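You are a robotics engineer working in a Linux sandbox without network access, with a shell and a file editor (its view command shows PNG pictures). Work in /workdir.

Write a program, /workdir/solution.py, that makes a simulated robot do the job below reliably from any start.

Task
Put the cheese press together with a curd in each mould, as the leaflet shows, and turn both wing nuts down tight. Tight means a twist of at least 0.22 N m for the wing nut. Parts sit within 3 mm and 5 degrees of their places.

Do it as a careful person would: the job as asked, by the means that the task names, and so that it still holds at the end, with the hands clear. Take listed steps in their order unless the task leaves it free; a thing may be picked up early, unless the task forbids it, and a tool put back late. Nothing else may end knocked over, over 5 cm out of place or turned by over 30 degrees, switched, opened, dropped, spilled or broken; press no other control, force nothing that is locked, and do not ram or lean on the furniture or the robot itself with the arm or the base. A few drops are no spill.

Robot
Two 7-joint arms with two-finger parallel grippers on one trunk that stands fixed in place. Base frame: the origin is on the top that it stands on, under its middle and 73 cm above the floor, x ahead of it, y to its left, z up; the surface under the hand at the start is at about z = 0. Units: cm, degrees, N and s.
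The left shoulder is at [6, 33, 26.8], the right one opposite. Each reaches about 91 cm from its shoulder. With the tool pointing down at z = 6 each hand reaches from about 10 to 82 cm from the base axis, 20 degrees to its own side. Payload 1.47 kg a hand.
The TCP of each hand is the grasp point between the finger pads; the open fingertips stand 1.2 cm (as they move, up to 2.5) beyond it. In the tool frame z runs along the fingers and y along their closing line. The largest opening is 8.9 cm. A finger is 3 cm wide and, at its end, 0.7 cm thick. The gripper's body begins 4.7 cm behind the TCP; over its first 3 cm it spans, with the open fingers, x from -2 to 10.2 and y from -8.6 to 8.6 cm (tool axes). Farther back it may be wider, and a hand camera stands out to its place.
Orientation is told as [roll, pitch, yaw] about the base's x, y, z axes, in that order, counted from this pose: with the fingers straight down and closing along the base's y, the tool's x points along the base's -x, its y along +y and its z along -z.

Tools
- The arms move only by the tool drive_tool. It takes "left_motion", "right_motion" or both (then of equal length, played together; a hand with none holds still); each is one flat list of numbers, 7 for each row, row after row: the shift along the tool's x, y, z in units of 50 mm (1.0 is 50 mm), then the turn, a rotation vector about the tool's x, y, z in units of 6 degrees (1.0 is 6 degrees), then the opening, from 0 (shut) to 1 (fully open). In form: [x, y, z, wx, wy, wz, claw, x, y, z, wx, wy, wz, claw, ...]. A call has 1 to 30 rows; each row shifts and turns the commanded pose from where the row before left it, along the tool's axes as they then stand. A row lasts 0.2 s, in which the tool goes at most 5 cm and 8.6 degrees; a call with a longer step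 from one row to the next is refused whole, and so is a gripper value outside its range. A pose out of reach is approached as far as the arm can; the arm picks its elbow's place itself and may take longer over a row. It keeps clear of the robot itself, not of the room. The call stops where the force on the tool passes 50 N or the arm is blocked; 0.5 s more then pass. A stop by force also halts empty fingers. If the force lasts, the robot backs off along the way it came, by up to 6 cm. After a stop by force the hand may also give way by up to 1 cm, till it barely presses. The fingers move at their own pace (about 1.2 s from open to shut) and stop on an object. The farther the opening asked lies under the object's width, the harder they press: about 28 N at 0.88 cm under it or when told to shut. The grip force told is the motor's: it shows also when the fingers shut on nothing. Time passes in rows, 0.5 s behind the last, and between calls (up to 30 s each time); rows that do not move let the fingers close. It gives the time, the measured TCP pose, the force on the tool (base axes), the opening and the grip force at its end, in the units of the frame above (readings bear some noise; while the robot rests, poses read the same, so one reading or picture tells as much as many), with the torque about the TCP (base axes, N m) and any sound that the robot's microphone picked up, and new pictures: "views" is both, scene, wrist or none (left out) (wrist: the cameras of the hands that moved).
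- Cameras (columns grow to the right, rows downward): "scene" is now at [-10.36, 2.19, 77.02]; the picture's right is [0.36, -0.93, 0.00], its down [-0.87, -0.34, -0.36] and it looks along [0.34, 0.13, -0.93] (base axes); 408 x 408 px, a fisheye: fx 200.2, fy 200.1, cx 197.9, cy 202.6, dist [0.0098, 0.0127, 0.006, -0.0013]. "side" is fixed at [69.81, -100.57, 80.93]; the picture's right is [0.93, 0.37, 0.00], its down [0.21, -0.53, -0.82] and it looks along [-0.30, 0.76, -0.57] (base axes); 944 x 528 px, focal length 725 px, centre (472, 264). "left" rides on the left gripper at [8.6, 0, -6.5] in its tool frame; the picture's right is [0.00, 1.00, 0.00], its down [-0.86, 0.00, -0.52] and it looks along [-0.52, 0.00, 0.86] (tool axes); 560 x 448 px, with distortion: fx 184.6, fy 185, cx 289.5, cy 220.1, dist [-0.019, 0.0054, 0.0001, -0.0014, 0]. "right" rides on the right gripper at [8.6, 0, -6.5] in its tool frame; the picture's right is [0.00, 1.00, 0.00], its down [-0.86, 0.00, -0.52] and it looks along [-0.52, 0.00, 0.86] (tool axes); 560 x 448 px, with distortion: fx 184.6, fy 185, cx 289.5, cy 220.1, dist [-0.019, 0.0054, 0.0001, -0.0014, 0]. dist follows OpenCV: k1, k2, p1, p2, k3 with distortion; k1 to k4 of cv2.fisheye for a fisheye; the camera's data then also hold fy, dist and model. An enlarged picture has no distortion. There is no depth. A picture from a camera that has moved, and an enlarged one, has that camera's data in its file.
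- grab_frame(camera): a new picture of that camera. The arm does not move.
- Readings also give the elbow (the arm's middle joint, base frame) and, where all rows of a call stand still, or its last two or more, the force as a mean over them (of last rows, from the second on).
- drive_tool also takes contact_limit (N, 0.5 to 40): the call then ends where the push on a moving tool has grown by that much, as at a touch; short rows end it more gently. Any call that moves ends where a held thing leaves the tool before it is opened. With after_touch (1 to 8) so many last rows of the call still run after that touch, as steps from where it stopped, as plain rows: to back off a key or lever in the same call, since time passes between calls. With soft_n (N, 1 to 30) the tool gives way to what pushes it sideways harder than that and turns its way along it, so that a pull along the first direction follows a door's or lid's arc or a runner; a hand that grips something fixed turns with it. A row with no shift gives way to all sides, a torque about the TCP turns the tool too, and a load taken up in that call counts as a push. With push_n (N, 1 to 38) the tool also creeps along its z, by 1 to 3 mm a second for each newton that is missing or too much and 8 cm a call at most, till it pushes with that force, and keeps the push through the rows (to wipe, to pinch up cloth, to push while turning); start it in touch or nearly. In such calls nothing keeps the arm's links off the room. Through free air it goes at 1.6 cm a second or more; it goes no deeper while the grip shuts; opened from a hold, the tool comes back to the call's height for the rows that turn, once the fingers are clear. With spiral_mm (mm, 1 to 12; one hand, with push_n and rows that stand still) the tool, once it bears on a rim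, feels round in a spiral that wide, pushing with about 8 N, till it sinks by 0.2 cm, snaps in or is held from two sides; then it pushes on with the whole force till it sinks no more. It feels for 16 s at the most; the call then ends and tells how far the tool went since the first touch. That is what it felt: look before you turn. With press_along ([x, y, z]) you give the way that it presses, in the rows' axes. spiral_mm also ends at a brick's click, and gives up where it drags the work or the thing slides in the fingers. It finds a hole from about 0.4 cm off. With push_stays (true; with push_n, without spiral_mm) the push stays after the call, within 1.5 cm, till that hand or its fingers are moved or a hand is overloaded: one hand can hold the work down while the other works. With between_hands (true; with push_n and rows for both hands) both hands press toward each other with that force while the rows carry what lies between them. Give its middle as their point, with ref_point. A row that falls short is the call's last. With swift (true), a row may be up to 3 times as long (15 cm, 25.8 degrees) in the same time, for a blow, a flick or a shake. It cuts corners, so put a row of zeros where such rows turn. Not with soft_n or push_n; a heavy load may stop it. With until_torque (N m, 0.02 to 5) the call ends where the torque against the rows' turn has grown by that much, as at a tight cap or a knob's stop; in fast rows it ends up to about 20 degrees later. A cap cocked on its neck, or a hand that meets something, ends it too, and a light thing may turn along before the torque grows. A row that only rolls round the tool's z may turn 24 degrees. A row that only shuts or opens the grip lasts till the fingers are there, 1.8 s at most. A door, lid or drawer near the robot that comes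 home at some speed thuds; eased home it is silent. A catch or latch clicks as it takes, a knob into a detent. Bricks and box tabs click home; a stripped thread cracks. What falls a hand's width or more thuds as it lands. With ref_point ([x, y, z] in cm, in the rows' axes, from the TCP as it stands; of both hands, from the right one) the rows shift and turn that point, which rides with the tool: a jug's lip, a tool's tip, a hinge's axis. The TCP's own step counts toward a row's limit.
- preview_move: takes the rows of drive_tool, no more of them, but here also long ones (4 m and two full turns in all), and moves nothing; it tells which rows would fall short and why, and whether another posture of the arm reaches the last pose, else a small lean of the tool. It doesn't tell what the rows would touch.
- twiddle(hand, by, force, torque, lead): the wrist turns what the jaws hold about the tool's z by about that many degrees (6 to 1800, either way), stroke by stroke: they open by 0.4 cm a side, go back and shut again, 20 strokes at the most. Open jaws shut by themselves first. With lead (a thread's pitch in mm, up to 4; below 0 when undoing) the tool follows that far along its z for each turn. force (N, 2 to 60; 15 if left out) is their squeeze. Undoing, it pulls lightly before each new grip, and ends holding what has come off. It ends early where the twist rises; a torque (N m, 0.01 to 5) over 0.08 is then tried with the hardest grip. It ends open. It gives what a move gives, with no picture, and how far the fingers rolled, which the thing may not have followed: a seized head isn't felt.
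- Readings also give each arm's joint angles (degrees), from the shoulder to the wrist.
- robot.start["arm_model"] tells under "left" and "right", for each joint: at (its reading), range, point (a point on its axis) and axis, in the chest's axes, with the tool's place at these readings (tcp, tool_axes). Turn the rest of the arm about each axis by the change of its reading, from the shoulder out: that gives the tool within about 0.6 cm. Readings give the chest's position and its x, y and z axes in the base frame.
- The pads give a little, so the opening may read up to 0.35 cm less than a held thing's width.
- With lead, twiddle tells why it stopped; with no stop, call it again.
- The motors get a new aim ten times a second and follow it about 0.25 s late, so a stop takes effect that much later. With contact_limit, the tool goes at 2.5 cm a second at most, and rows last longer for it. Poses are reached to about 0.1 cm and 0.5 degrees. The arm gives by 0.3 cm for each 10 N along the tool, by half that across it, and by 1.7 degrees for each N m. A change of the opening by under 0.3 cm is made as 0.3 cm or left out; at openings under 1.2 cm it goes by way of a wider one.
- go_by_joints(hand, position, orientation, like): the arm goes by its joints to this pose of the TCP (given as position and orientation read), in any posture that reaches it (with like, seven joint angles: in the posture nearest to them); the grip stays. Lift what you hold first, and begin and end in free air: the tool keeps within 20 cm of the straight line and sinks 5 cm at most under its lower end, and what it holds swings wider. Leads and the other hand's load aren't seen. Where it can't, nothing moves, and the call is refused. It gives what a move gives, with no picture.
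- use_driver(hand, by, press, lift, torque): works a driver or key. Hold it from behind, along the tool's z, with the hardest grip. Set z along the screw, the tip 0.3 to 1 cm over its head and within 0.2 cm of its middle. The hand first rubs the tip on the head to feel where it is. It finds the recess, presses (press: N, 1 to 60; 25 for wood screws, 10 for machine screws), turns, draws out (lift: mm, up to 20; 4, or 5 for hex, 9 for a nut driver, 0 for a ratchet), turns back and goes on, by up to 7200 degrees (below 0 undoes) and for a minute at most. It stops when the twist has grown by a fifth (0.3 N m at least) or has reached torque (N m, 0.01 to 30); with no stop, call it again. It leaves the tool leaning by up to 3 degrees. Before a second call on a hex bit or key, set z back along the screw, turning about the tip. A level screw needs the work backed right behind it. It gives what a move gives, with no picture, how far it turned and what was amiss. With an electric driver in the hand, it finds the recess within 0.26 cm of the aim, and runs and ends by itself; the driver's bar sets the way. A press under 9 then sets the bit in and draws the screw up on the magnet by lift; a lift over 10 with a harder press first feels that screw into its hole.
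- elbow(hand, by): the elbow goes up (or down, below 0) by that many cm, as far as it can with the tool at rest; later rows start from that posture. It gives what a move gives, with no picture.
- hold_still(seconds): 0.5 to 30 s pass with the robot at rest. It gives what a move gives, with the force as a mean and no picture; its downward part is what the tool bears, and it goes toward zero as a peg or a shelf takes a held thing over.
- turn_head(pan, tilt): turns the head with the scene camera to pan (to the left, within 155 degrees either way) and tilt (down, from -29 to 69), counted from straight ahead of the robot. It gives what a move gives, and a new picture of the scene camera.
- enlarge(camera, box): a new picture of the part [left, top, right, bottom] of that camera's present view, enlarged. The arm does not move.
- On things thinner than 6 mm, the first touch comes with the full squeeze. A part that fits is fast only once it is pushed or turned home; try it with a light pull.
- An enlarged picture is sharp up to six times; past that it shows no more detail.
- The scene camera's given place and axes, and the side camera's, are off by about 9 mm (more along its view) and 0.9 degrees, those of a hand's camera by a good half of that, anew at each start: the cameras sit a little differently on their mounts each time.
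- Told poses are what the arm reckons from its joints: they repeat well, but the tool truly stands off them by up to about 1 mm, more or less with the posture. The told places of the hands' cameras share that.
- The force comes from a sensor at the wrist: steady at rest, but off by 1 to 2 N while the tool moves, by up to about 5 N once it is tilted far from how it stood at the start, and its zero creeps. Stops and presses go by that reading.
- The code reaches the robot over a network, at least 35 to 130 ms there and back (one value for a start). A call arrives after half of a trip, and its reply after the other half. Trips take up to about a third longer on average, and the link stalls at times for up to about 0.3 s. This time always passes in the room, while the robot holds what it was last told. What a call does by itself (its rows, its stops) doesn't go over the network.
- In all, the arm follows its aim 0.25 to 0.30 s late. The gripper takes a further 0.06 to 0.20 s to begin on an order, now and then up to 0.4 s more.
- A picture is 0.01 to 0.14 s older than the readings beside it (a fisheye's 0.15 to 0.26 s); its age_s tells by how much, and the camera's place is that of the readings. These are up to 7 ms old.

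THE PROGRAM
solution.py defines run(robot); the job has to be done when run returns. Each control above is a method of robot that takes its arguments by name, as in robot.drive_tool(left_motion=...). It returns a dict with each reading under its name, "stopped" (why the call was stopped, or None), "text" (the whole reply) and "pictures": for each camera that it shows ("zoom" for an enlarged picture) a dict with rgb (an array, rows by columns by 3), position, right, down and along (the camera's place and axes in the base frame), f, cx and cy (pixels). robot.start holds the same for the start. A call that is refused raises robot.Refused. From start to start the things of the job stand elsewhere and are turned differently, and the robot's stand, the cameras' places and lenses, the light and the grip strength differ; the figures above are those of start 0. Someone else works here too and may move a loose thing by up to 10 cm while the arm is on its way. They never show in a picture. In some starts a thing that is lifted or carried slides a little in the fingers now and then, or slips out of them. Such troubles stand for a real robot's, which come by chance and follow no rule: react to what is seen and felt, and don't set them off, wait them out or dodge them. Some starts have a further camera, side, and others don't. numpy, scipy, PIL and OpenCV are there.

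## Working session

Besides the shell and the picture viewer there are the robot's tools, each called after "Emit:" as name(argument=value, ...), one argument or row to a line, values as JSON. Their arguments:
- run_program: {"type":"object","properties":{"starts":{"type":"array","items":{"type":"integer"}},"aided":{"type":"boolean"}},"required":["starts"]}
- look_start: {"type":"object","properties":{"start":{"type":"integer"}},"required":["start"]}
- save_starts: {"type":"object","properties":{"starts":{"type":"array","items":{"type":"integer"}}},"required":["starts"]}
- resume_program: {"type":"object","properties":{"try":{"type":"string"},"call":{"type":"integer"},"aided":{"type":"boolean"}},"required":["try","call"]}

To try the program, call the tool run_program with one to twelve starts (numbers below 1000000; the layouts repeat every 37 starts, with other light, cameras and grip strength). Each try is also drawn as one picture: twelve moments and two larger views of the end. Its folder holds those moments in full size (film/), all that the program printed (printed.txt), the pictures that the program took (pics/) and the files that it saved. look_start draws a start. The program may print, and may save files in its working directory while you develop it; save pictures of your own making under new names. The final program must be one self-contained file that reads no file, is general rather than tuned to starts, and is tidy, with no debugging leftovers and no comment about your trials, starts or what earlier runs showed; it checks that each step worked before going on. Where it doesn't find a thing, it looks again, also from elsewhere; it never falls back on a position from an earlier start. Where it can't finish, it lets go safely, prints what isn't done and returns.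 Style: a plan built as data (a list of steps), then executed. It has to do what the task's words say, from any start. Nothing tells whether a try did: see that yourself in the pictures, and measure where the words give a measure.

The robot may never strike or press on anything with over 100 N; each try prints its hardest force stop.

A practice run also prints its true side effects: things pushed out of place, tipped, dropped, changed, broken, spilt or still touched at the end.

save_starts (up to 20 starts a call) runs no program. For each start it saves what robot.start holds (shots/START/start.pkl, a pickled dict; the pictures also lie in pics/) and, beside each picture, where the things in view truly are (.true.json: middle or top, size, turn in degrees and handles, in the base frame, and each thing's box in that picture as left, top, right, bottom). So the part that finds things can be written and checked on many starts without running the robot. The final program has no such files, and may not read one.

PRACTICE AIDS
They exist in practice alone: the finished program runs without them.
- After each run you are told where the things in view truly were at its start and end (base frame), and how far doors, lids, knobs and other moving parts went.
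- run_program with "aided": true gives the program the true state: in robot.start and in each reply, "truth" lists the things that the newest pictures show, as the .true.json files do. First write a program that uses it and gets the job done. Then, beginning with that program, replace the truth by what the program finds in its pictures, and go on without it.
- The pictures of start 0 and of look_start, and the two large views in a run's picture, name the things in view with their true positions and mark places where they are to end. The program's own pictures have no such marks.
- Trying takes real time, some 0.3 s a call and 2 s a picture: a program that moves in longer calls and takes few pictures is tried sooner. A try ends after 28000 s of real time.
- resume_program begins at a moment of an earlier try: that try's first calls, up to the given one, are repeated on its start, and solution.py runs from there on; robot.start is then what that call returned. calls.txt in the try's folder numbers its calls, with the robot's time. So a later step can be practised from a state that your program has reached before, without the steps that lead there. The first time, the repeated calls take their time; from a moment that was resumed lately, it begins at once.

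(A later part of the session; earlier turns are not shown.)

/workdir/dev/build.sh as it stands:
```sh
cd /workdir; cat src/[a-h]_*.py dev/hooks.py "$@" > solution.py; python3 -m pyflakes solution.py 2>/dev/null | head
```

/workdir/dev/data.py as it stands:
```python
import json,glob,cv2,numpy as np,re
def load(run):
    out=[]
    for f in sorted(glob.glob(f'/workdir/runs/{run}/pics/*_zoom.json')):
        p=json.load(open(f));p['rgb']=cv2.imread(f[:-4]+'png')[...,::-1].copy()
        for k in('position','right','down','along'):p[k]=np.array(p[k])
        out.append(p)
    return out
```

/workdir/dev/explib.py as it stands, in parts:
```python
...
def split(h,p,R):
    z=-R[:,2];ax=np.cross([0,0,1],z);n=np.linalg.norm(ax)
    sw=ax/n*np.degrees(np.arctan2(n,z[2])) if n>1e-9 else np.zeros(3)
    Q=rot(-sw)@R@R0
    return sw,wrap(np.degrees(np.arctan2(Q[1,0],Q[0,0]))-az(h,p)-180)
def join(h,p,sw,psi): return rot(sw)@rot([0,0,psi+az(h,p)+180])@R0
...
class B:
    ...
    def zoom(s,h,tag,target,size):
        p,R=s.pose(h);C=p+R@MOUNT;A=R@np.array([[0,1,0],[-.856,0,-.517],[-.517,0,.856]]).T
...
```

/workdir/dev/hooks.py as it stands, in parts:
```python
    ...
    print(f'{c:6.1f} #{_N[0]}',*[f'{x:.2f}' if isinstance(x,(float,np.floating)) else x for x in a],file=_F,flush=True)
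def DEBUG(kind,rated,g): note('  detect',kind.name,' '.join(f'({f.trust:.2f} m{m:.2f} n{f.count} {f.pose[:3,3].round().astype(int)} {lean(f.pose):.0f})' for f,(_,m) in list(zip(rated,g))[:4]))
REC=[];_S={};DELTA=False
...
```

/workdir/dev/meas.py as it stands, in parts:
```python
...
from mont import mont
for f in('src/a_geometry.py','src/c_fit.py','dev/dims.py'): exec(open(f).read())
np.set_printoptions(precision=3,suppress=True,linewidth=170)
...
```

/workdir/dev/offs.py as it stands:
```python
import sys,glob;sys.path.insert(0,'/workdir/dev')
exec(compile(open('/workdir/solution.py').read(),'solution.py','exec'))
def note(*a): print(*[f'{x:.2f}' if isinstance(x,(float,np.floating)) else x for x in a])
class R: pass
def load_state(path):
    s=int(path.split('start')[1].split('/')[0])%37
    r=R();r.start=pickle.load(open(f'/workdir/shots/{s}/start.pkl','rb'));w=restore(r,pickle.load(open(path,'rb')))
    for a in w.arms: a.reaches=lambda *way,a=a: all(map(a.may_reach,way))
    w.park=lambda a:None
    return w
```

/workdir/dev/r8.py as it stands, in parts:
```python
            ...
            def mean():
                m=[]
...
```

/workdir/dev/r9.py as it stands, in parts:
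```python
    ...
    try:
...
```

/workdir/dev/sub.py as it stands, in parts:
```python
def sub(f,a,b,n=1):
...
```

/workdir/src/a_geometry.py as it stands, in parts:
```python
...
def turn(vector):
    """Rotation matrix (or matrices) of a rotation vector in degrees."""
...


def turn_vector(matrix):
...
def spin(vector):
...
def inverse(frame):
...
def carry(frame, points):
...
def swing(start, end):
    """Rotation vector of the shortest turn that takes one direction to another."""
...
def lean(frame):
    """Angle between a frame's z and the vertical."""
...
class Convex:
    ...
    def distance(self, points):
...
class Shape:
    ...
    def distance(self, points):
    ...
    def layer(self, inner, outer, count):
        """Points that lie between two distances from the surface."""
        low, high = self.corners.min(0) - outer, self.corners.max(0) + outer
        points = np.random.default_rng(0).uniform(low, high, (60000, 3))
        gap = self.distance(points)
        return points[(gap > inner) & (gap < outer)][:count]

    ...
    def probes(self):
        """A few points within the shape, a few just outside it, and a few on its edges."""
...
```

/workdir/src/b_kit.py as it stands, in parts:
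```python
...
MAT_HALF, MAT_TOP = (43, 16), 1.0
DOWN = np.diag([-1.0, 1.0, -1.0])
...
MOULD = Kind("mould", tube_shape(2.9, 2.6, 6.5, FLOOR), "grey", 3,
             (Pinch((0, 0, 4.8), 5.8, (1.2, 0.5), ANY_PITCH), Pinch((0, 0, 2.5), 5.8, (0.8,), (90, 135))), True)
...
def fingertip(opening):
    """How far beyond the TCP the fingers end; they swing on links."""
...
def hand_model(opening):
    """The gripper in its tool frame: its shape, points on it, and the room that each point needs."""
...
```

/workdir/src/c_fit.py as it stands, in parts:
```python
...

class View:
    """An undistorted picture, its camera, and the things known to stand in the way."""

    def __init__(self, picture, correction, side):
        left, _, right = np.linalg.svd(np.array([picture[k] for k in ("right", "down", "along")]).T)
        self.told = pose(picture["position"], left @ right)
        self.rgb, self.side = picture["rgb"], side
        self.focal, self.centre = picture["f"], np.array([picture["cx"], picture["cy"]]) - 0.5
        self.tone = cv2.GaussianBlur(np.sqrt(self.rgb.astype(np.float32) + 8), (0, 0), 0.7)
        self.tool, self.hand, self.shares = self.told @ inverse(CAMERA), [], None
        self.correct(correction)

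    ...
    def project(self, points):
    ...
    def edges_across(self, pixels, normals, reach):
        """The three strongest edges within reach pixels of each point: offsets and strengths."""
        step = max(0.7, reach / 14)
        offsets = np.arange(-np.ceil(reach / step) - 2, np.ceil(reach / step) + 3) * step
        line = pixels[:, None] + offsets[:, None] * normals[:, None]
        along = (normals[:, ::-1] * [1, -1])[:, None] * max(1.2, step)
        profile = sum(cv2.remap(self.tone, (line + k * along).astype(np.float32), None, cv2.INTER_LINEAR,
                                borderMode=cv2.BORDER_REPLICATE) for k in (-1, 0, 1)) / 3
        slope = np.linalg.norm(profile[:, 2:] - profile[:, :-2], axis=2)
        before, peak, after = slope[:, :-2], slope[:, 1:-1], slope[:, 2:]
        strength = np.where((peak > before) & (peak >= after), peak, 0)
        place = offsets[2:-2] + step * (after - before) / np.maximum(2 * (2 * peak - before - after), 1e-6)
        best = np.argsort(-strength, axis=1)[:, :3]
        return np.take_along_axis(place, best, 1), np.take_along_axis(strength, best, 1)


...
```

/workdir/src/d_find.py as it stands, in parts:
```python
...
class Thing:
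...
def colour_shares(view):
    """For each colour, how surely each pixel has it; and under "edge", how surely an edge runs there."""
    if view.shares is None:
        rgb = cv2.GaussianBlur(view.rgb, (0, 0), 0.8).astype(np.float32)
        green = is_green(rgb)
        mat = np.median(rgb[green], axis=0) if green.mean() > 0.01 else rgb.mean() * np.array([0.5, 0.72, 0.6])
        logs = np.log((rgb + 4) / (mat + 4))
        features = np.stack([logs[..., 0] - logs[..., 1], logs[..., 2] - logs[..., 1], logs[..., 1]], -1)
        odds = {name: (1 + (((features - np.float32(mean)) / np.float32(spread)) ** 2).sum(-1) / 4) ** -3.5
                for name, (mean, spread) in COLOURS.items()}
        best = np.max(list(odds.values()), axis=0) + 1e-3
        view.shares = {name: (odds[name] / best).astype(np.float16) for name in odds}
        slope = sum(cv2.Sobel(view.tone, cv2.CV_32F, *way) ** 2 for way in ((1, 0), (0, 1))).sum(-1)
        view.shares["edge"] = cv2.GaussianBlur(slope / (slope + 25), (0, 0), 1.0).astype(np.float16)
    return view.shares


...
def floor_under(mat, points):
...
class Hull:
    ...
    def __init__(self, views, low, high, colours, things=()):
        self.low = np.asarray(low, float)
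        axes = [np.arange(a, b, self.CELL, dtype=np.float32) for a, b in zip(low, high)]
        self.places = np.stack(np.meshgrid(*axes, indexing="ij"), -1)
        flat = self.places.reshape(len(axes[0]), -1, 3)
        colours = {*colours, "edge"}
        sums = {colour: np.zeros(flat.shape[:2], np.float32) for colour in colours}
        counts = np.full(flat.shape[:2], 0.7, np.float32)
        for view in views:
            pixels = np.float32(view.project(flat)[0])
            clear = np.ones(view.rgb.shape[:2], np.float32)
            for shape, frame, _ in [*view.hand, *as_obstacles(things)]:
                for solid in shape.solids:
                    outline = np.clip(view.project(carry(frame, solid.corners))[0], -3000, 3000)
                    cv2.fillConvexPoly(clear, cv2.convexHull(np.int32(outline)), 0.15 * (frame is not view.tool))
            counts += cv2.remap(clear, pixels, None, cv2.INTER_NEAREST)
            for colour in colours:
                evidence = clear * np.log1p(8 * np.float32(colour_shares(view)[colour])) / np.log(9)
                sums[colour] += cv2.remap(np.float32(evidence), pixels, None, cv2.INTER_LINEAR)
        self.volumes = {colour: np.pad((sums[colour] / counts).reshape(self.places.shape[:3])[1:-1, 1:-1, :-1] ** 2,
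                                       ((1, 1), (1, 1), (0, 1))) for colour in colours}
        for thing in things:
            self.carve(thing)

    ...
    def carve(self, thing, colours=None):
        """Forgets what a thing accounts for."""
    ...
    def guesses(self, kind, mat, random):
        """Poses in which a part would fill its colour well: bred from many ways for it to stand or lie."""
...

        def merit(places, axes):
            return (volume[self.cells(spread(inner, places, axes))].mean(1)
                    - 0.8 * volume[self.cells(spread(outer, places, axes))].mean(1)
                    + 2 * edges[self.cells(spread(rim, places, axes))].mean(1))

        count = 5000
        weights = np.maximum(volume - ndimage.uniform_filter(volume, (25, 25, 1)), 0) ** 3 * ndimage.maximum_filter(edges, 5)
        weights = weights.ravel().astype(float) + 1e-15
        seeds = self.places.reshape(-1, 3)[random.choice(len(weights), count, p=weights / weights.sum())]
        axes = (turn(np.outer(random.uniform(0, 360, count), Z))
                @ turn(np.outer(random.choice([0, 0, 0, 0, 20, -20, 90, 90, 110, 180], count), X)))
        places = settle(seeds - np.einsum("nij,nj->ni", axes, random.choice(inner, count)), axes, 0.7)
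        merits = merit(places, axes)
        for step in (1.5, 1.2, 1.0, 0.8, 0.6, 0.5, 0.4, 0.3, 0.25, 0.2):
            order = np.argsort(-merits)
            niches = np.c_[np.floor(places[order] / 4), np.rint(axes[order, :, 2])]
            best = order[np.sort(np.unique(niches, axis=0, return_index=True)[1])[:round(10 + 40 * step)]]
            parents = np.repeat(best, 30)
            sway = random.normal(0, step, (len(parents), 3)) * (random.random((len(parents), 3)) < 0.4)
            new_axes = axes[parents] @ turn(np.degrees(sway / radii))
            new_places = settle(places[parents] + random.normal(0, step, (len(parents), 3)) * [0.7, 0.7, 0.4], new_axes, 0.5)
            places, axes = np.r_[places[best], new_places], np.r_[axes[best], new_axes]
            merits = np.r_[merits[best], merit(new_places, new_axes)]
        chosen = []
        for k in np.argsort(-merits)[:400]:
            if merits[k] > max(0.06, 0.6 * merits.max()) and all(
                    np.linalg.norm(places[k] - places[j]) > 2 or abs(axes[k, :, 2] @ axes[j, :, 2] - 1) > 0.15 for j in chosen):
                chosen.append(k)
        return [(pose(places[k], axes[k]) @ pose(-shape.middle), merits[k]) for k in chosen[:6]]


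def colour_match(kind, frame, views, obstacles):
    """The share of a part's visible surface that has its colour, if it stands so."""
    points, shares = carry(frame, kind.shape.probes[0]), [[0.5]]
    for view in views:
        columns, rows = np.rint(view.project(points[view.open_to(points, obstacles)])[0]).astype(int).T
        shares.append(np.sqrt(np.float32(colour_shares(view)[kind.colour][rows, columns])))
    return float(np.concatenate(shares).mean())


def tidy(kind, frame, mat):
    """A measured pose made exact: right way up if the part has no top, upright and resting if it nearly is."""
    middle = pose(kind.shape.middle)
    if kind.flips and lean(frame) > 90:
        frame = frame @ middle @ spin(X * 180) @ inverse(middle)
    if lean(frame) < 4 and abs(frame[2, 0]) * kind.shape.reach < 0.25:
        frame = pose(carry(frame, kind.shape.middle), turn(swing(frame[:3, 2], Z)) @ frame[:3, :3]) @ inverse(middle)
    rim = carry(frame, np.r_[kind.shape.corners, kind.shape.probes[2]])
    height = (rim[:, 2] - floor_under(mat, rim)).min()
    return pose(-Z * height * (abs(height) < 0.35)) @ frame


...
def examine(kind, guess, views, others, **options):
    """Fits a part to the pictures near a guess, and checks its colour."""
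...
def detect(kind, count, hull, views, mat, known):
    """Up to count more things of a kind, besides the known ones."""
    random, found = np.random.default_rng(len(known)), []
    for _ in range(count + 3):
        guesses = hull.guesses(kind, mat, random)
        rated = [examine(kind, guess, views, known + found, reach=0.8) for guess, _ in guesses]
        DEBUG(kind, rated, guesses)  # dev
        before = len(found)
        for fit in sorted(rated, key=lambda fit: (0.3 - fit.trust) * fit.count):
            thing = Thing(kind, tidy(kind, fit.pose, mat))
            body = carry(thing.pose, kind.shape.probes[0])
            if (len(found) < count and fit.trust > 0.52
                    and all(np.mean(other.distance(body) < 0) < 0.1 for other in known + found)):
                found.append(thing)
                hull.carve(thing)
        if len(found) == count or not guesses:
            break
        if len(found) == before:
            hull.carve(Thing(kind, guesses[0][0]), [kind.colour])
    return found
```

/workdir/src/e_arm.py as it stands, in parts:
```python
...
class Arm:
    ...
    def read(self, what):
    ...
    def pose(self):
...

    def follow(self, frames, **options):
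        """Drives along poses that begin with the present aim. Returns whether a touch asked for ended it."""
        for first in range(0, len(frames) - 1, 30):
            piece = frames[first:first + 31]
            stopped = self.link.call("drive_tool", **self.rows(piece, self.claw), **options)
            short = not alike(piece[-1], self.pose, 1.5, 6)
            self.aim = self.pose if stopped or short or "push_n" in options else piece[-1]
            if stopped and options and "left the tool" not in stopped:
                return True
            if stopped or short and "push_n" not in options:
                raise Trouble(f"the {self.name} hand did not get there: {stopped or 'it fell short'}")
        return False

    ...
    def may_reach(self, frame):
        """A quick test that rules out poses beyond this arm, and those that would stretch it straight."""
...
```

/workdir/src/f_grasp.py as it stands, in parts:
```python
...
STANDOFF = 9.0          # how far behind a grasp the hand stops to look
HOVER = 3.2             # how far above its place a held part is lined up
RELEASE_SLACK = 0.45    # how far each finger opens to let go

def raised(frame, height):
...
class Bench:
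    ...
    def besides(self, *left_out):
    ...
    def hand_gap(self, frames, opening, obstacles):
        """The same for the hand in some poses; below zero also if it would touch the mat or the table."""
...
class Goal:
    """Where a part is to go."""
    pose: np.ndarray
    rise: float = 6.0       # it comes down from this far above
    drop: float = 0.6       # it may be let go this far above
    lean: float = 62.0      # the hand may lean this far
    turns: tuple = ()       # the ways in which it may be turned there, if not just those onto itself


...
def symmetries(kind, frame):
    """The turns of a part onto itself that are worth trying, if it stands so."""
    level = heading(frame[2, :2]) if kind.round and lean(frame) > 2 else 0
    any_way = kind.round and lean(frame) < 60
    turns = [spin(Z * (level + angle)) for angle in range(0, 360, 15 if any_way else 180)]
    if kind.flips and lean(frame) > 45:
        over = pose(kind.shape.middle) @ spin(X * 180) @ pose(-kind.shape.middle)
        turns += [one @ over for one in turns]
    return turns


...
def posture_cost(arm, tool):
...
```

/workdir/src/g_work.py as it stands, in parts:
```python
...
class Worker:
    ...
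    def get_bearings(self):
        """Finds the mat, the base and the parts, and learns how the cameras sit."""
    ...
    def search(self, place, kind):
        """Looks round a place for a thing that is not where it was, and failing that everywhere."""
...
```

View /tmp/m.jpg

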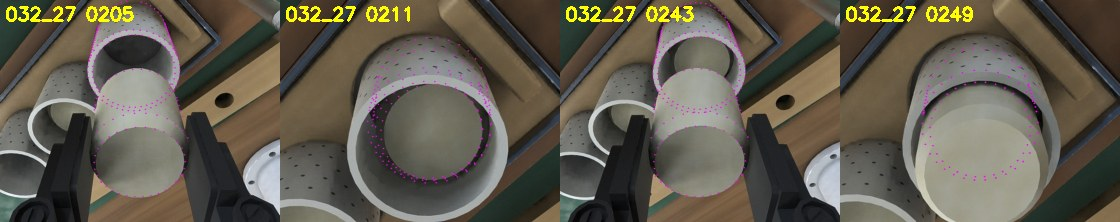

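```bash
cd /workdir && cat dev/off.py | cut -c1-260; python3 -c "
from PIL import Image; print(Image.open('runs/032_start5/pics/057_zoom.png').size)"; free -m; ps aux --sort=-rss | head -5 | cut -c1-150
```

```text
import sys,time,pickle,os;sys.path.insert(0,'/workdir/dev')
from data import *;from mont import mont;from truth import truth
for f in sorted(glob.glob('/workdir/src/[a-d]_*.py')): exec(compile(open(f).read(),f,'exec'))
np.set_printoptions(precision=2,suppress=True,linewidth=170)
KIND={'pan':PAN,'holder':HOLDER,'mould':MOULD,'round':CURD,'plunger':PLUNGER,'spacer':SPACER,'washer':WASHER}
def kind_of(n): return GUIDE_BAR if 'guide' in n else PRESS_BAR if 'press' in n else KIND[n.split()[-1]]
def mk(p,side=1,c=np.eye(4),op=8.9):
    v=View(p,c,side);v.tool=v.told@inverse(CAMERA);v.hand=[(hand_model(op)[0],v.tool,.12)];return v
def survey(run,show=False):
    P=load(run);log=json.load(open(f'/workdir/runs/{run}/log.json'));V=[]
    for h in('left','right'):
        vs=[mk(p,1 if h=='left' else -1) for p,l in zip(P,log) if l==[h,'s']];t=time.time();c=calibrate(vs)
        if show: print(run,h,c[:3,3],turn_vector(c[:3,:3]),round(time.time()-t,1))
        for v in vs: v.correct(c);v.arm=h
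        V+=vs
    return V
def overlay(view,items,scale=1):
    im=cv2.resize(view.rgb[...,::-1].copy(),None,fx=scale,fy=scale,interpolation=cv2.INTER_CUBIC)
    for sh,fr in items:
        P=carry(fr,sh.outline(carry(inverse(fr),view.eye)));ok=view.open_to(P,[(sh,fr,-.03)])
        for u in view.project(P[ok])[0]: cv2.circle(im,tuple(np.round(((u+.5)*scale-.5)*16).astype(int)),12,(255,0,255),-1,cv2.LINE_AA,4)
    return im
(560, 445)
               total        used        free      shared  buff/cache   available
Mem:            3984         342        3566          13         306        3642
Swap:              0           0           0
USER       PID %CPU %MEM    VSZ   RSS TTY      STAT START   TIME COMMAND
root         1  0.6  0.3  66316 14088 ?        S<Ll 11:00   3:00 /process_api --firecracker-init --addr 0.0.0.0:2024 --max-ws-buffer-size 32768 --bloc
agent    28153  0.0  0.1   7112  4212 ?        R    19:00   0:00 ps aux --sort=-rss
agent      433  0.0  0.0   6004  3500 ?        Ss   11:00   0:00 bash /dev/fd/3
```

```bash
cd /workdir && cat runs/032_start5/pics/057_zoom.json; echo; cat > dev/replay.py <<'E'
exec(open('/workdir/dev/offs.py').read())
import json,resource
def rss(): return resource.getrusage(resource.RUSAGE_SELF).ru_maxrss//1024
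def views_of(run,first,last,w=None,opening=8.9):
    V=[]
    for f in sorted(glob.glob(f'/workdir/runs/{run}/pics/*zoom.json')):
        if first<=int(f.split('/')[-1].split('_')[0])<=last:
            c=json.load(open(f));c['rgb']=cv2.imread(f[:-5]+'.png')[...,::-1].copy()
            side=1 if 'left' in str(c.get('camera',c.get('name'))) else -1
            v=View(c,w.arms[side<0].correction if w else np.eye(4),side);v.hand=[(hand_model(opening)[0],v.tool,.12)];V.append(v)
    return V
def rebear(run):
    w=load_state(f'/workdir/runs/{run}/state_00.pkl');n=_N[0];mat=w.bench.mat.pose.copy()
    V=views_of(run,0,n);V=V[-18:] if len(V)>=20 else V[2:]
    w.find_the_mat=lambda:mat;w.survey=lambda:V;w.built={};w.get_bearings();return w,V
E
cat > /tmp/t2.py <<'E'
exec(open('/workdir/dev/replay.py').read())
print(rss());t=time.time()
def DEBUG(k,*a): print(k.name,rss())
w,V=rebear('032_start5');print(len(V),[v.side for v in V],rss(),time.time()-t)
E
python3 /tmp/t2.py 2>&1 | cut -c1-200
```

```text
{"position": [59.31, -18.33, 35.09], "right": [0.2621, -0.965, 0.0005], "down": [-0.5801, -0.1571, 0.7992], "along": [-0.7712, -0.2098, -0.6011], "f": 388.5, "cx": 270.5, "cy": 385.9, "age_s": 0.041}
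92
base 281
things [('base', [35.6, 4.0, 10.2], 0)]
level left [35.6   3.99  1.  ] [0. 0. 0.]
level right [35.59  4.    1.25] [0.14 0.3  0.26]
  base [ 0.03 -0.01  0.08 -0.   -0.   -0.02] 0.83 2246
pan 392
mould holder 392
guide bar 392
press bar 392
mould 392
mould 392
mould 392
mould 392
mould 392
mould 392
curd 463
curd 463
curd 463
curd 463
curd 463
curd 463
plunger 463
plunger 463
plunger 463
plunger 463
plunger 463
plunger 463
spacer 463
wing nut 463
wing nut 463
wing nut 463
wing nut 463
wing nut 463
washer 463
things [('pan', [25.9, 36.7, 2.0], 0), ('mould holder', [38.9, 34.5, 2.7], 0), ('guide bar', [23.6, 4.0, 1.7], 0), ('press bar', [47.6, 4.0, 1.9], 0), ('mould', [16.7, -9.2, 3.2], 0), ('mould', [20.1,
13 [-1, -1, -1, -1, -1, -1, -1, -1, -1, -1, -1, -1, -1] 463 25.339383840560913
```

```bash
cd /workdir && cp -r src src_bak6 && cat dev/sub.py && cat > /tmp/e1.py <<'E'
exec(open('dev/sub.py').read())
sub('c_fit.py',"self.tone = cv2.GaussianBlur(np.sqrt(self.rgb.astype(np.float32) + 8), (0, 0), 0.7)",
 "self.tone = np.uint16(TONE_SCALE * cv2.GaussianBlur(np.sqrt(np.float32(self.rgb) + 8), (0, 0), 0.7))")
sub('c_fit.py',"class View:","TONE_SCALE = 1000\n\n\nclass View:")
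sub('c_fit.py',"borderMode=cv2.BORDER_REPLICATE) for k in (-1, 0, 1)) / 3","borderMode=cv2.BORDER_REPLICATE) for k in (-1, 0, 1)) / (3 * TONE_SCALE)")
sub('d_find.py','''"""For each colour, how surely each pixel has it; and under "edge", how surely an edge runs there."""''',
 '''"""For each colour, how surely (0 to 255) each pixel has it; and under "edge", how surely an edge runs there."""''')
sub('d_find.py',"view.shares = {name: (odds[name] / best).astype(np.float16) for name in odds}","view.shares = {name: np.uint8(255.9 * odds[name] / best) for name in odds}")
sub('d_find.py',"slope = sum(cv2.Sobel(view.tone, cv2.CV_32F, *way) ** 2 for way in ((1, 0), (0, 1))).sum(-1)",
 "slope = sum(cv2.Sobel(view.tone, cv2.CV_32F, *way, scale=1 / TONE_SCALE) ** 2 for way in ((1, 0), (0, 1))).sum(-1)")
sub('d_find.py',"""view.shares["edge"] = cv2.GaussianBlur(slope / (slope + 25), (0, 0), 1.0).astype(np.float16)""","""view.shares["edge"] = np.uint8(255.9 * cv2.GaussianBlur(slope / (slope + 25), (0, 0), 1.0))""")
sub('d_find.py',"""        sums = {colour: np.zeros(flat.shape[:2], np.float32) for colour in colours}
        counts = np.full(flat.shape[:2], 0.7, np.float32)
        for view in views:
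            pixels = np.float32(view.project(flat)[0])""","""        sums = {colour: np.zeros(flat.shape[:2], np.float32) for colour in colours}
        counts = np.full(flat.shape[:2], 0.7, np.float32)
        for view in views:
            pixels = np.array([np.float32(view.project(row)[0]) for row in flat])""")
sub('d_find.py',"""evidence = clear * np.log1p(8 * np.float32(colour_shares(view)[colour])) / np.log(9)""","""evidence = clear * np.log1p(np.float32(colour_shares(view)[colour]) / 32) / np.log(9)""")
sub('d_find.py',"""np.pad((sums[colour] / counts).reshape""","""np.pad((sums.pop(colour) / counts).reshape""")
sub('d_find.py',"""shares.append(np.sqrt(np.float32(colour_shares(view)[kind.colour][rows, columns])))""","""shares.append(np.sqrt((colour_shares(view)[kind.colour][rows, columns] + 0.3) / 255.3))""")
sub('d_find.py',"""        def merit(places, axes):
            return (volume""","""        def merit(places, axes):
            if len(places) > 1000:
                return np.r_[merit(places[:1000], axes[:1000]), merit(places[1000:], axes[1000:])]
            return (volume""")
E
python3 /tmp/e1.py && sed -i 's/^        profile = sum(cv2.remap(self.tone, (line + k \* along).astype(np.float32), None, cv2.INTER_LINEAR,/        profile = sum(1.0 * cv2.remap(self.tone, np.float32(line + k * along), None, cv2.INTER_LINEAR,/; s/^                                borderMode=cv2.BORDER_REPLICATE) for k/                                      borderMode=cv2.BORDER_REPLICATE) for k/' src/c_fit.py && bash dev/build.sh dev/r9.py && python3 /tmp/t2.py 2>&1 | cut -c1-200 | uniq
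```

```text
def sub(f,a,b,n=1):
    f='/workdir/src/'+f if '/' not in f else f
    s=open(f).read();assert s.count(a)>=1,(f,a);open(f,'w').write(s.replace(a,b,n))
92
base 231
things [('base', [35.6, 4.0, 10.2], 0)]
level left [35.6   3.99  1.  ] [0. 0. 0.]
level right [35.59  4.    1.25] [0.14 0.3  0.26]
  base [-0.03  0.01  0.08  0.    0.   -0.02] 0.83 2246
pan 290
mould holder 290
guide bar 290
press bar 294
mould 300
mould 304
mould 308
mould 312
mould 316
mould 320
curd 410
plunger 410
spacer 410
wing nut 410
washer 410
things [('pan', [25.9, 36.7, 2.0], 0), ('mould holder', [38.9, 34.5, 2.7], 0), ('guide bar', [23.6, 4.0, 1.7], 0), ('press bar', [47.6, 4.0, 1.9], 0), ('mould', [16.7, -9.2, 3.3], 0), ('mould', [20.1,
13 [-1, -1, -1, -1, -1, -1, -1, -1, -1, -1, -1, -1, -1] 410 24.645606994628906
```

```bash
cd /workdir && cat > /tmp/e1.py <<'E'
exec(open('dev/sub.py').read())
sub('d_find.py',"""            if len(places) > 1000:
                return np.r_[merit(places[:1000], axes[:1000]), merit(places[1000:], axes[1000:])]
""","")
sub('d_find.py',"        merits = merit(places, axes)\n","        merits = np.concatenate(list(map(merit, np.split(places, 5), np.split(axes, 5))))\n")
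sub('a_geometry.py',"        gap = self.distance(points)\n        return points[(gap","        gap = np.concatenate([self.distance(batch) for batch in np.split(points, 30)])\n        return points[(gap")
E
python3 /tmp/e1.py; bash dev/build.sh dev/r9.py && python3 /tmp/t2.py 2>&1 | cut -c1-200 | uniq
```

```text
92
base 220
things [('base', [35.6, 4.0, 10.2], 0)]
level left [35.6   3.99  1.  ] [0. 0. 0.]
level right [35.59  4.    1.25] [0.14 0.3  0.26]
  base [-0.03  0.01  0.08  0.    0.   -0.02] 0.83 2246
pan 286
mould holder 286
guide bar 286
press bar 286
mould 286
curd 286
plunger 286
spacer 286
wing nut 286
washer 286
things [('pan', [25.9, 36.7, 2.0], 0), ('mould holder', [38.9, 34.5, 2.7], 0), ('guide bar', [23.6, 4.0, 1.7], 0), ('press bar', [47.6, 4.0, 1.9], 0), ('mould', [16.7, -9.2, 3.3], 0), ('mould', [20.1,
13 [-1, -1, -1, -1, -1, -1, -1, -1, -1, -1, -1, -1, -1] 286 25.494300842285156
```

```bash
cd /workdir && python3 - <<'E'
import glob,re
from collections import defaultdict
D=defaultdict(list)
for f in sorted(glob.glob('runs/02[5-9]_start*/out.txt')+glob.glob('runs/03[0-2]_start*/out.txt')):
    L=[re.sub(' +',' ',l.strip()) for l in open(f,errors='ignore')]
    for a,b,c in zip(L,L[1:],L[2:]):
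        m=re.search(r'#(\d+) refit ([a-z ]+) \[(.*)\] (\S+) (\S+) (\d+)',a);n=re.search(r'#(\d+) refit ([a-z ]+) \[(.*)\] (\S+) (\S+) (\d+)',b)
        if m and n and m[1]==n[1] and m[2]==n[2]:
            D[m[2]].append(f"{m[4][2:]}/{n[4][2:]}:{float(n[3].split()[2]):.1f}"+('' if '=====' in c and ' t' not in c[-4:] else '!'))
for k,v in D.items(): print(k,' '.join(v[:34]))
E
```

```text
pan 85/93:0.1! 90/95:-0.1 96/96:-0.1 51/54:-0.1 91/85:0.1 47/53:0.1 93/96:-0.1 93/98:-0.1 92/97:-0.1 94/95:-0.1 91/97:-0.1 98/98:-0.1 95/96:-0.1 90/93:-0.1 75/96:0.0! 96/96:-0.1 92/95:-0.1 54/90:0.2! 75/83:0.5
mould holder 93/93:-0.0 96/97:0.1 92/93:0.1 95/97:0.1 97/96:0.1 95/96:0.1 97/97:0.1 96/97:0.1 94/95:0.1 94/96:0.1 98/98:0.1 96/97:0.1 95/95:0.0 96/95:0.1 96/96:0.1 73/96:0.3! 69/95:0.3! 70/96:0.4! 74/95:0.3! 73/95:0.3! 71/96:0.4! 69/95:0.4! 68/96:0.4! 72/96:0.4!
mould 92/92:-0.0 84/84:-0.1 98/98:-0.0 93/93:-0.0 95/96:-0.1 92/92:0.0 97/97:-0.0 94/95:-0.1 97/97:-0.1 91/91:0.0 85/85:-0.0 91/91:0.0 93/93:-0.1 95/95:-0.1 97/97:-0.1 94/94:0.0 97/97:0.1 96/96:-0.1 94/94:0.0 87/87:-0.1 97/97:-0.1 96/96:0.0 84/84:-0.0 98/98:-0.1 94/94:-0.0 97/97:-0.1 97/97:-0.1 95/95:-0.0 96/96:-0.0 97/97:-0.0 94/94:-0.1 88/89:-0.1 98/98:-0.0 96/96:-0.0
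curd 92/92:0.0 88/88:0.0 86/86:-0.1 91/92:0.1 92/92:0.1 75/92:-0.5! 56/87:-0.5 88/89:-0.0 63/78:0.3 93/92:0.1 91/88:0.1 91/91:0.1 76/73:0.6 84/77:0.2 79/77:0.2 86/86:0.1 89/90:0.1 85/86:0.1 78/89:0.3 76/70:0.9 72/88:-0.3 89/90:0.1 89/89:0.0 88/89:0.0 93/70:1.5 89/71:1.1 92/75:0.8 87/87:-0.3 50/61:0.8! 01/00:0.0! 20/13:0.5! 14/15:0.2! 91/83:0.2 85/84:0.0
plunger 81/81:0.3 83/70:1.1 82/82:-0.1 85/75:1.0 84/71:1.1 83/72:1.1 85/83:0.4 82/62:1.0 85/71:1.1 84/75:0.8 82/77:0.6 81/78:1.3 83/83:-0.1 82/75:0.8 82/82:-0.0 86/71:0.6 85/71:1.0 86/73:0.8 86/72:1.1 85/74:1.1 84/77:0.7 84/74:0.3 83/84:1.2 85/84:-0.1 83/72:0.9 84/76:1.1 84/71:1.1 85/85:-0.1 84/79:0.8 85/85:-0.1 82/77:1.2 86/79:1.1 86/84:0.7 82/82:-0.1
spacer 85/85:-0.1 75/76:0.0 75/76:0.0 84/84:0.1 84/84:0.0 91/91:0.0 86/86:-0.0 90/89:0.0 88/77:0.3 80/80:0.0 85/85:-0.1 59/72:0.2 87/87:-0.0 78/75:0.2 88/88:0.0 74/65:0.1 81/81:-0.0 91/91:0.0 88/88:-0.0 93/93:0.0 85/85:-0.0 78/79:-0.0 88/88:0.0 87/87:0.0
guide bar 81/90:-0.2 88/90:0.1 89/91:0.1 93/93:-0.0 94/94:0.1 95/96:0.0 94/94:0.0 93/94:0.0 91/93:0.1 90/91:0.0 89/89:0.1
press bar 72/78:-0.3 69/73:-0.2 85/84:-0.1 86/86:-0.3 84/87:-0.1 87/88:-0.2 72/75:-0.2 89/87:-0.1 86/87:-0.1 67/72:-0.1 79/81:-0.2
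washer 99/99:-0.1 98/98:-0.1 98/98:-0.0 98/98:-0.0 99/99:-0.0 99/99:-0.0 98/98:-0.1 99/99:-0.1 99/99:-0.0 00/00:-0.1 99/99:-0.1 98/98:0.0 98/98:-0.0 99/99:-0.1 99/99:-0.1 99/99:-0.1 98/98:-0.0 99/99:-0.0 98/97:-0.1 99/99:0.0 97/97:0.0
wing nut 89/90:0.2 91/91:0.1 90/90:-0.0 90/89:0.1 93/94:0.1 91/93:0.2 91/92:0.0 87/91:0.1 90/90:0.1 87/88:0.0 91/93:0.0 89/92:0.2 89/91:0.2 92/93:0.1 89/89:0.1 84/88:0.2 88/90:0.1
```

```bash
cd /workdir && cat > /tmp/e2.py <<'E'
exec(open('dev/sub.py').read())
# ---- aim drift
sub('e_arm.py','''            self.aim = self.pose if stopped or short or "push_n" in options else piece[-1]
''','''            self.aim = self.pose if stopped or short or "push_n" in options else self.reconciled(piece[-1])
''')
sub('e_arm.py','''    def follow(self, frames, **options):''','''    def reconciled(self, aim):
        """Rows count from the commanded pose, which is not told. Reckoned from the rows alone, it would drift."""
        error = turn_vector(self.pose[:3, :3] @ aim[:3, :3].T)
        return pose(self.pose[:3, 3], turn(0.3 * error) @ aim[:3, :3])

    def follow(self, frames, **options):''')
# ---- detection: a mould looks much the same from both ends
sub('d_find.py','''def tidy(kind, frame, mat):
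    """A measured pose made exact: right way up if the part has no top, upright and resting if it nearly is."""
    middle = pose(kind.shape.middle)
    if kind.flips and lean(frame) > 90:
        frame = frame @ middle @ spin(X * 180) @ inverse(middle)
    if lean(frame) < 4 and abs(frame[2, 0]) * kind.shape.reach < 0.25:
        frame = pose(carry(frame, kind.shape.middle), turn(swing(frame[:3, 2], Z)) @ frame[:3, :3]) @ inverse(middle)
''','''def turned_over(kind):
    return pose(kind.shape.middle) @ spin(X * 180) @ pose(-kind.shape.middle)


def tidy(kind, frame, mat):
    """A measured pose made exact: right way up if the part has no top, upright and resting if it nearly is."""
    middle = kind.shape.middle
    if kind.flips and lean(frame) > 90:
        frame = frame @ turned_over(kind)
    if lean(frame) < 4 and abs(frame[2, 0]) * kind.shape.reach < 0.25:
        frame = pose(carry(frame, middle), turn(swing(frame[:3, 2], Z)) @ frame[:3, :3]) @ pose(-middle)
''')
sub('f_grasp.py','''        over = pose(kind.shape.middle) @ spin(X * 180) @ pose(-kind.shape.middle)
        turns += [one @ over for one in turns]''','''        turns += [one @ turned_over(kind) for one in turns]''')
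sub('d_find.py','''        rated = [examine(kind, guess, views, known + found, reach=0.8) for guess, _ in guesses]
''','''        if kind is MOULD:
            guesses += [guess @ turned_over(kind) for guess in guesses if lean(guess) > 60]
        rated = [examine(kind, guess, views, known + found, reach=0.8) for guess in guesses]
''')
sub('d_find.py',"return [(pose(places[k], axes[k]) @ pose(-shape.middle), merits[k]) for k in chosen[:6]]","return [pose(places[k], axes[k]) @ pose(-shape.middle) for k in chosen[:6]]")
sub('d_find.py',"hull.carve(Thing(kind, guesses[0][0]), [kind.colour])","hull.carve(Thing(kind, guesses[0]), [kind.colour])")
sub('/workdir/dev/hooks.py',"f'({f.trust:.2f} m{m:.2f} n{f.count} {f.pose[:3,3].round().astype(int)} {lean(f.pose):.0f})' for f,(_,m) in list(zip(rated,g))[:4]","f'({f.trust:.2f} n{f.count} {f.pose[:3,3].round().astype(int)} {lean(f.pose):.0f})' for f in sorted(rated,key=lambda f:-f.trust)[:4]")
# ---- pushes
open('src/f_grasp.py','a').write('''

def pushes(bench, arms, thing):
    """Ways to push a thing into the open with the shut fingers: (cost, arm, the tool's first pose, its last)."""
    shape, others = thing.kind.shape, bench.besides(thing)
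    body = carry(thing.pose, np.r_[shape.corners, shape.probes[2]])
    on_mat = body[:, 2].min() > MAT_TOP / 2
    for bearing in range(0, 360, 15):
        along, across = (turn(Z * bearing) @ axis for axis in (X, Y))
        past_edge = (np.abs(carry(inverse(bench.mat.pose), body + PUSH * along))[:, :2] - MAT_HALF).max(1)
        room = -past_edge.max() if on_mat else past_edge.min()
        gap = bench.gap(body + np.outer((PUSH / 2, PUSH), along)[:, None], 0, others)
        if room < 0 or gap < 0.2 or past_edge.mean() > 6:
            continue
        behind = thing.middle + along * (((body - thing.middle) @ along).min() - 1.4)
        track = behind + np.outer(np.linspace(0, PUSH + 0.75, 6), along)
        swept = track + np.array([1.6 * across, -1.6 * across])[:, None] - 0.8 * along
        track[:, 2] = max(floor_under(bench.mat, swept).max() + 0.2, body[:, 2].max() - 1.2) + fingertip(0)
        for arm, side in itertools.product(arms, (-90, 90)):
            frames = [pose(place, turn(Z * (bearing + side)) @ DOWN) for place in track]
            down = [raised(frames[0], height) for height in (3, 6, STANDOFF)]
            if (arm.may_reach(frames[0]) and arm.may_reach(frames[-1]) and bench.hand_gap(frames + down, 0, others) > 0.3
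                    and bench.hand_gap(frames[:1] + down, 0, [thing]) > 0.1):
                breadth = min(np.ptp(body @ across) / np.ptp(body @ along), 3)
                yield posture_cost(arm, frames[0]) - min(room, 3) - gap - 0.5 * breadth, arm, frames[0], frames[-1]
''')
sub('f_grasp.py',"RELEASE_SLACK = 0.45 ","PUSH = 4.0              # how far a thing is pushed that no hand can take\nRELEASE_SLACK = 0.45 ")
sub('f_grasp.py',"    drop: float\n\n    @property","    drop: float\n    origin: np.ndarray = None   # where the part lay\n\n    @property")
E
python3 /tmp/e2.py; grep -n "guesses" src/*.py dev/hooks.py | cut -c1-140
```

```text
src/d_find.py:120:    def guesses(self, kind, mat, random):
src/d_find.py:211:        guesses = hull.guesses(kind, mat, random)
src/d_find.py:213:            guesses += [guess @ turned_over(kind) for guess in guesses if lean(guess) > 60]
src/d_find.py:214:        rated = [examine(kind, guess, views, known + found, reach=0.8) for guess in guesses]
src/d_find.py:215:        DEBUG(kind, rated, guesses)  # dev
src/d_find.py:224:        if len(found) == count or not guesses:
src/d_find.py:227:            hull.carve(Thing(kind, guesses[0]), [kind.colour])
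```

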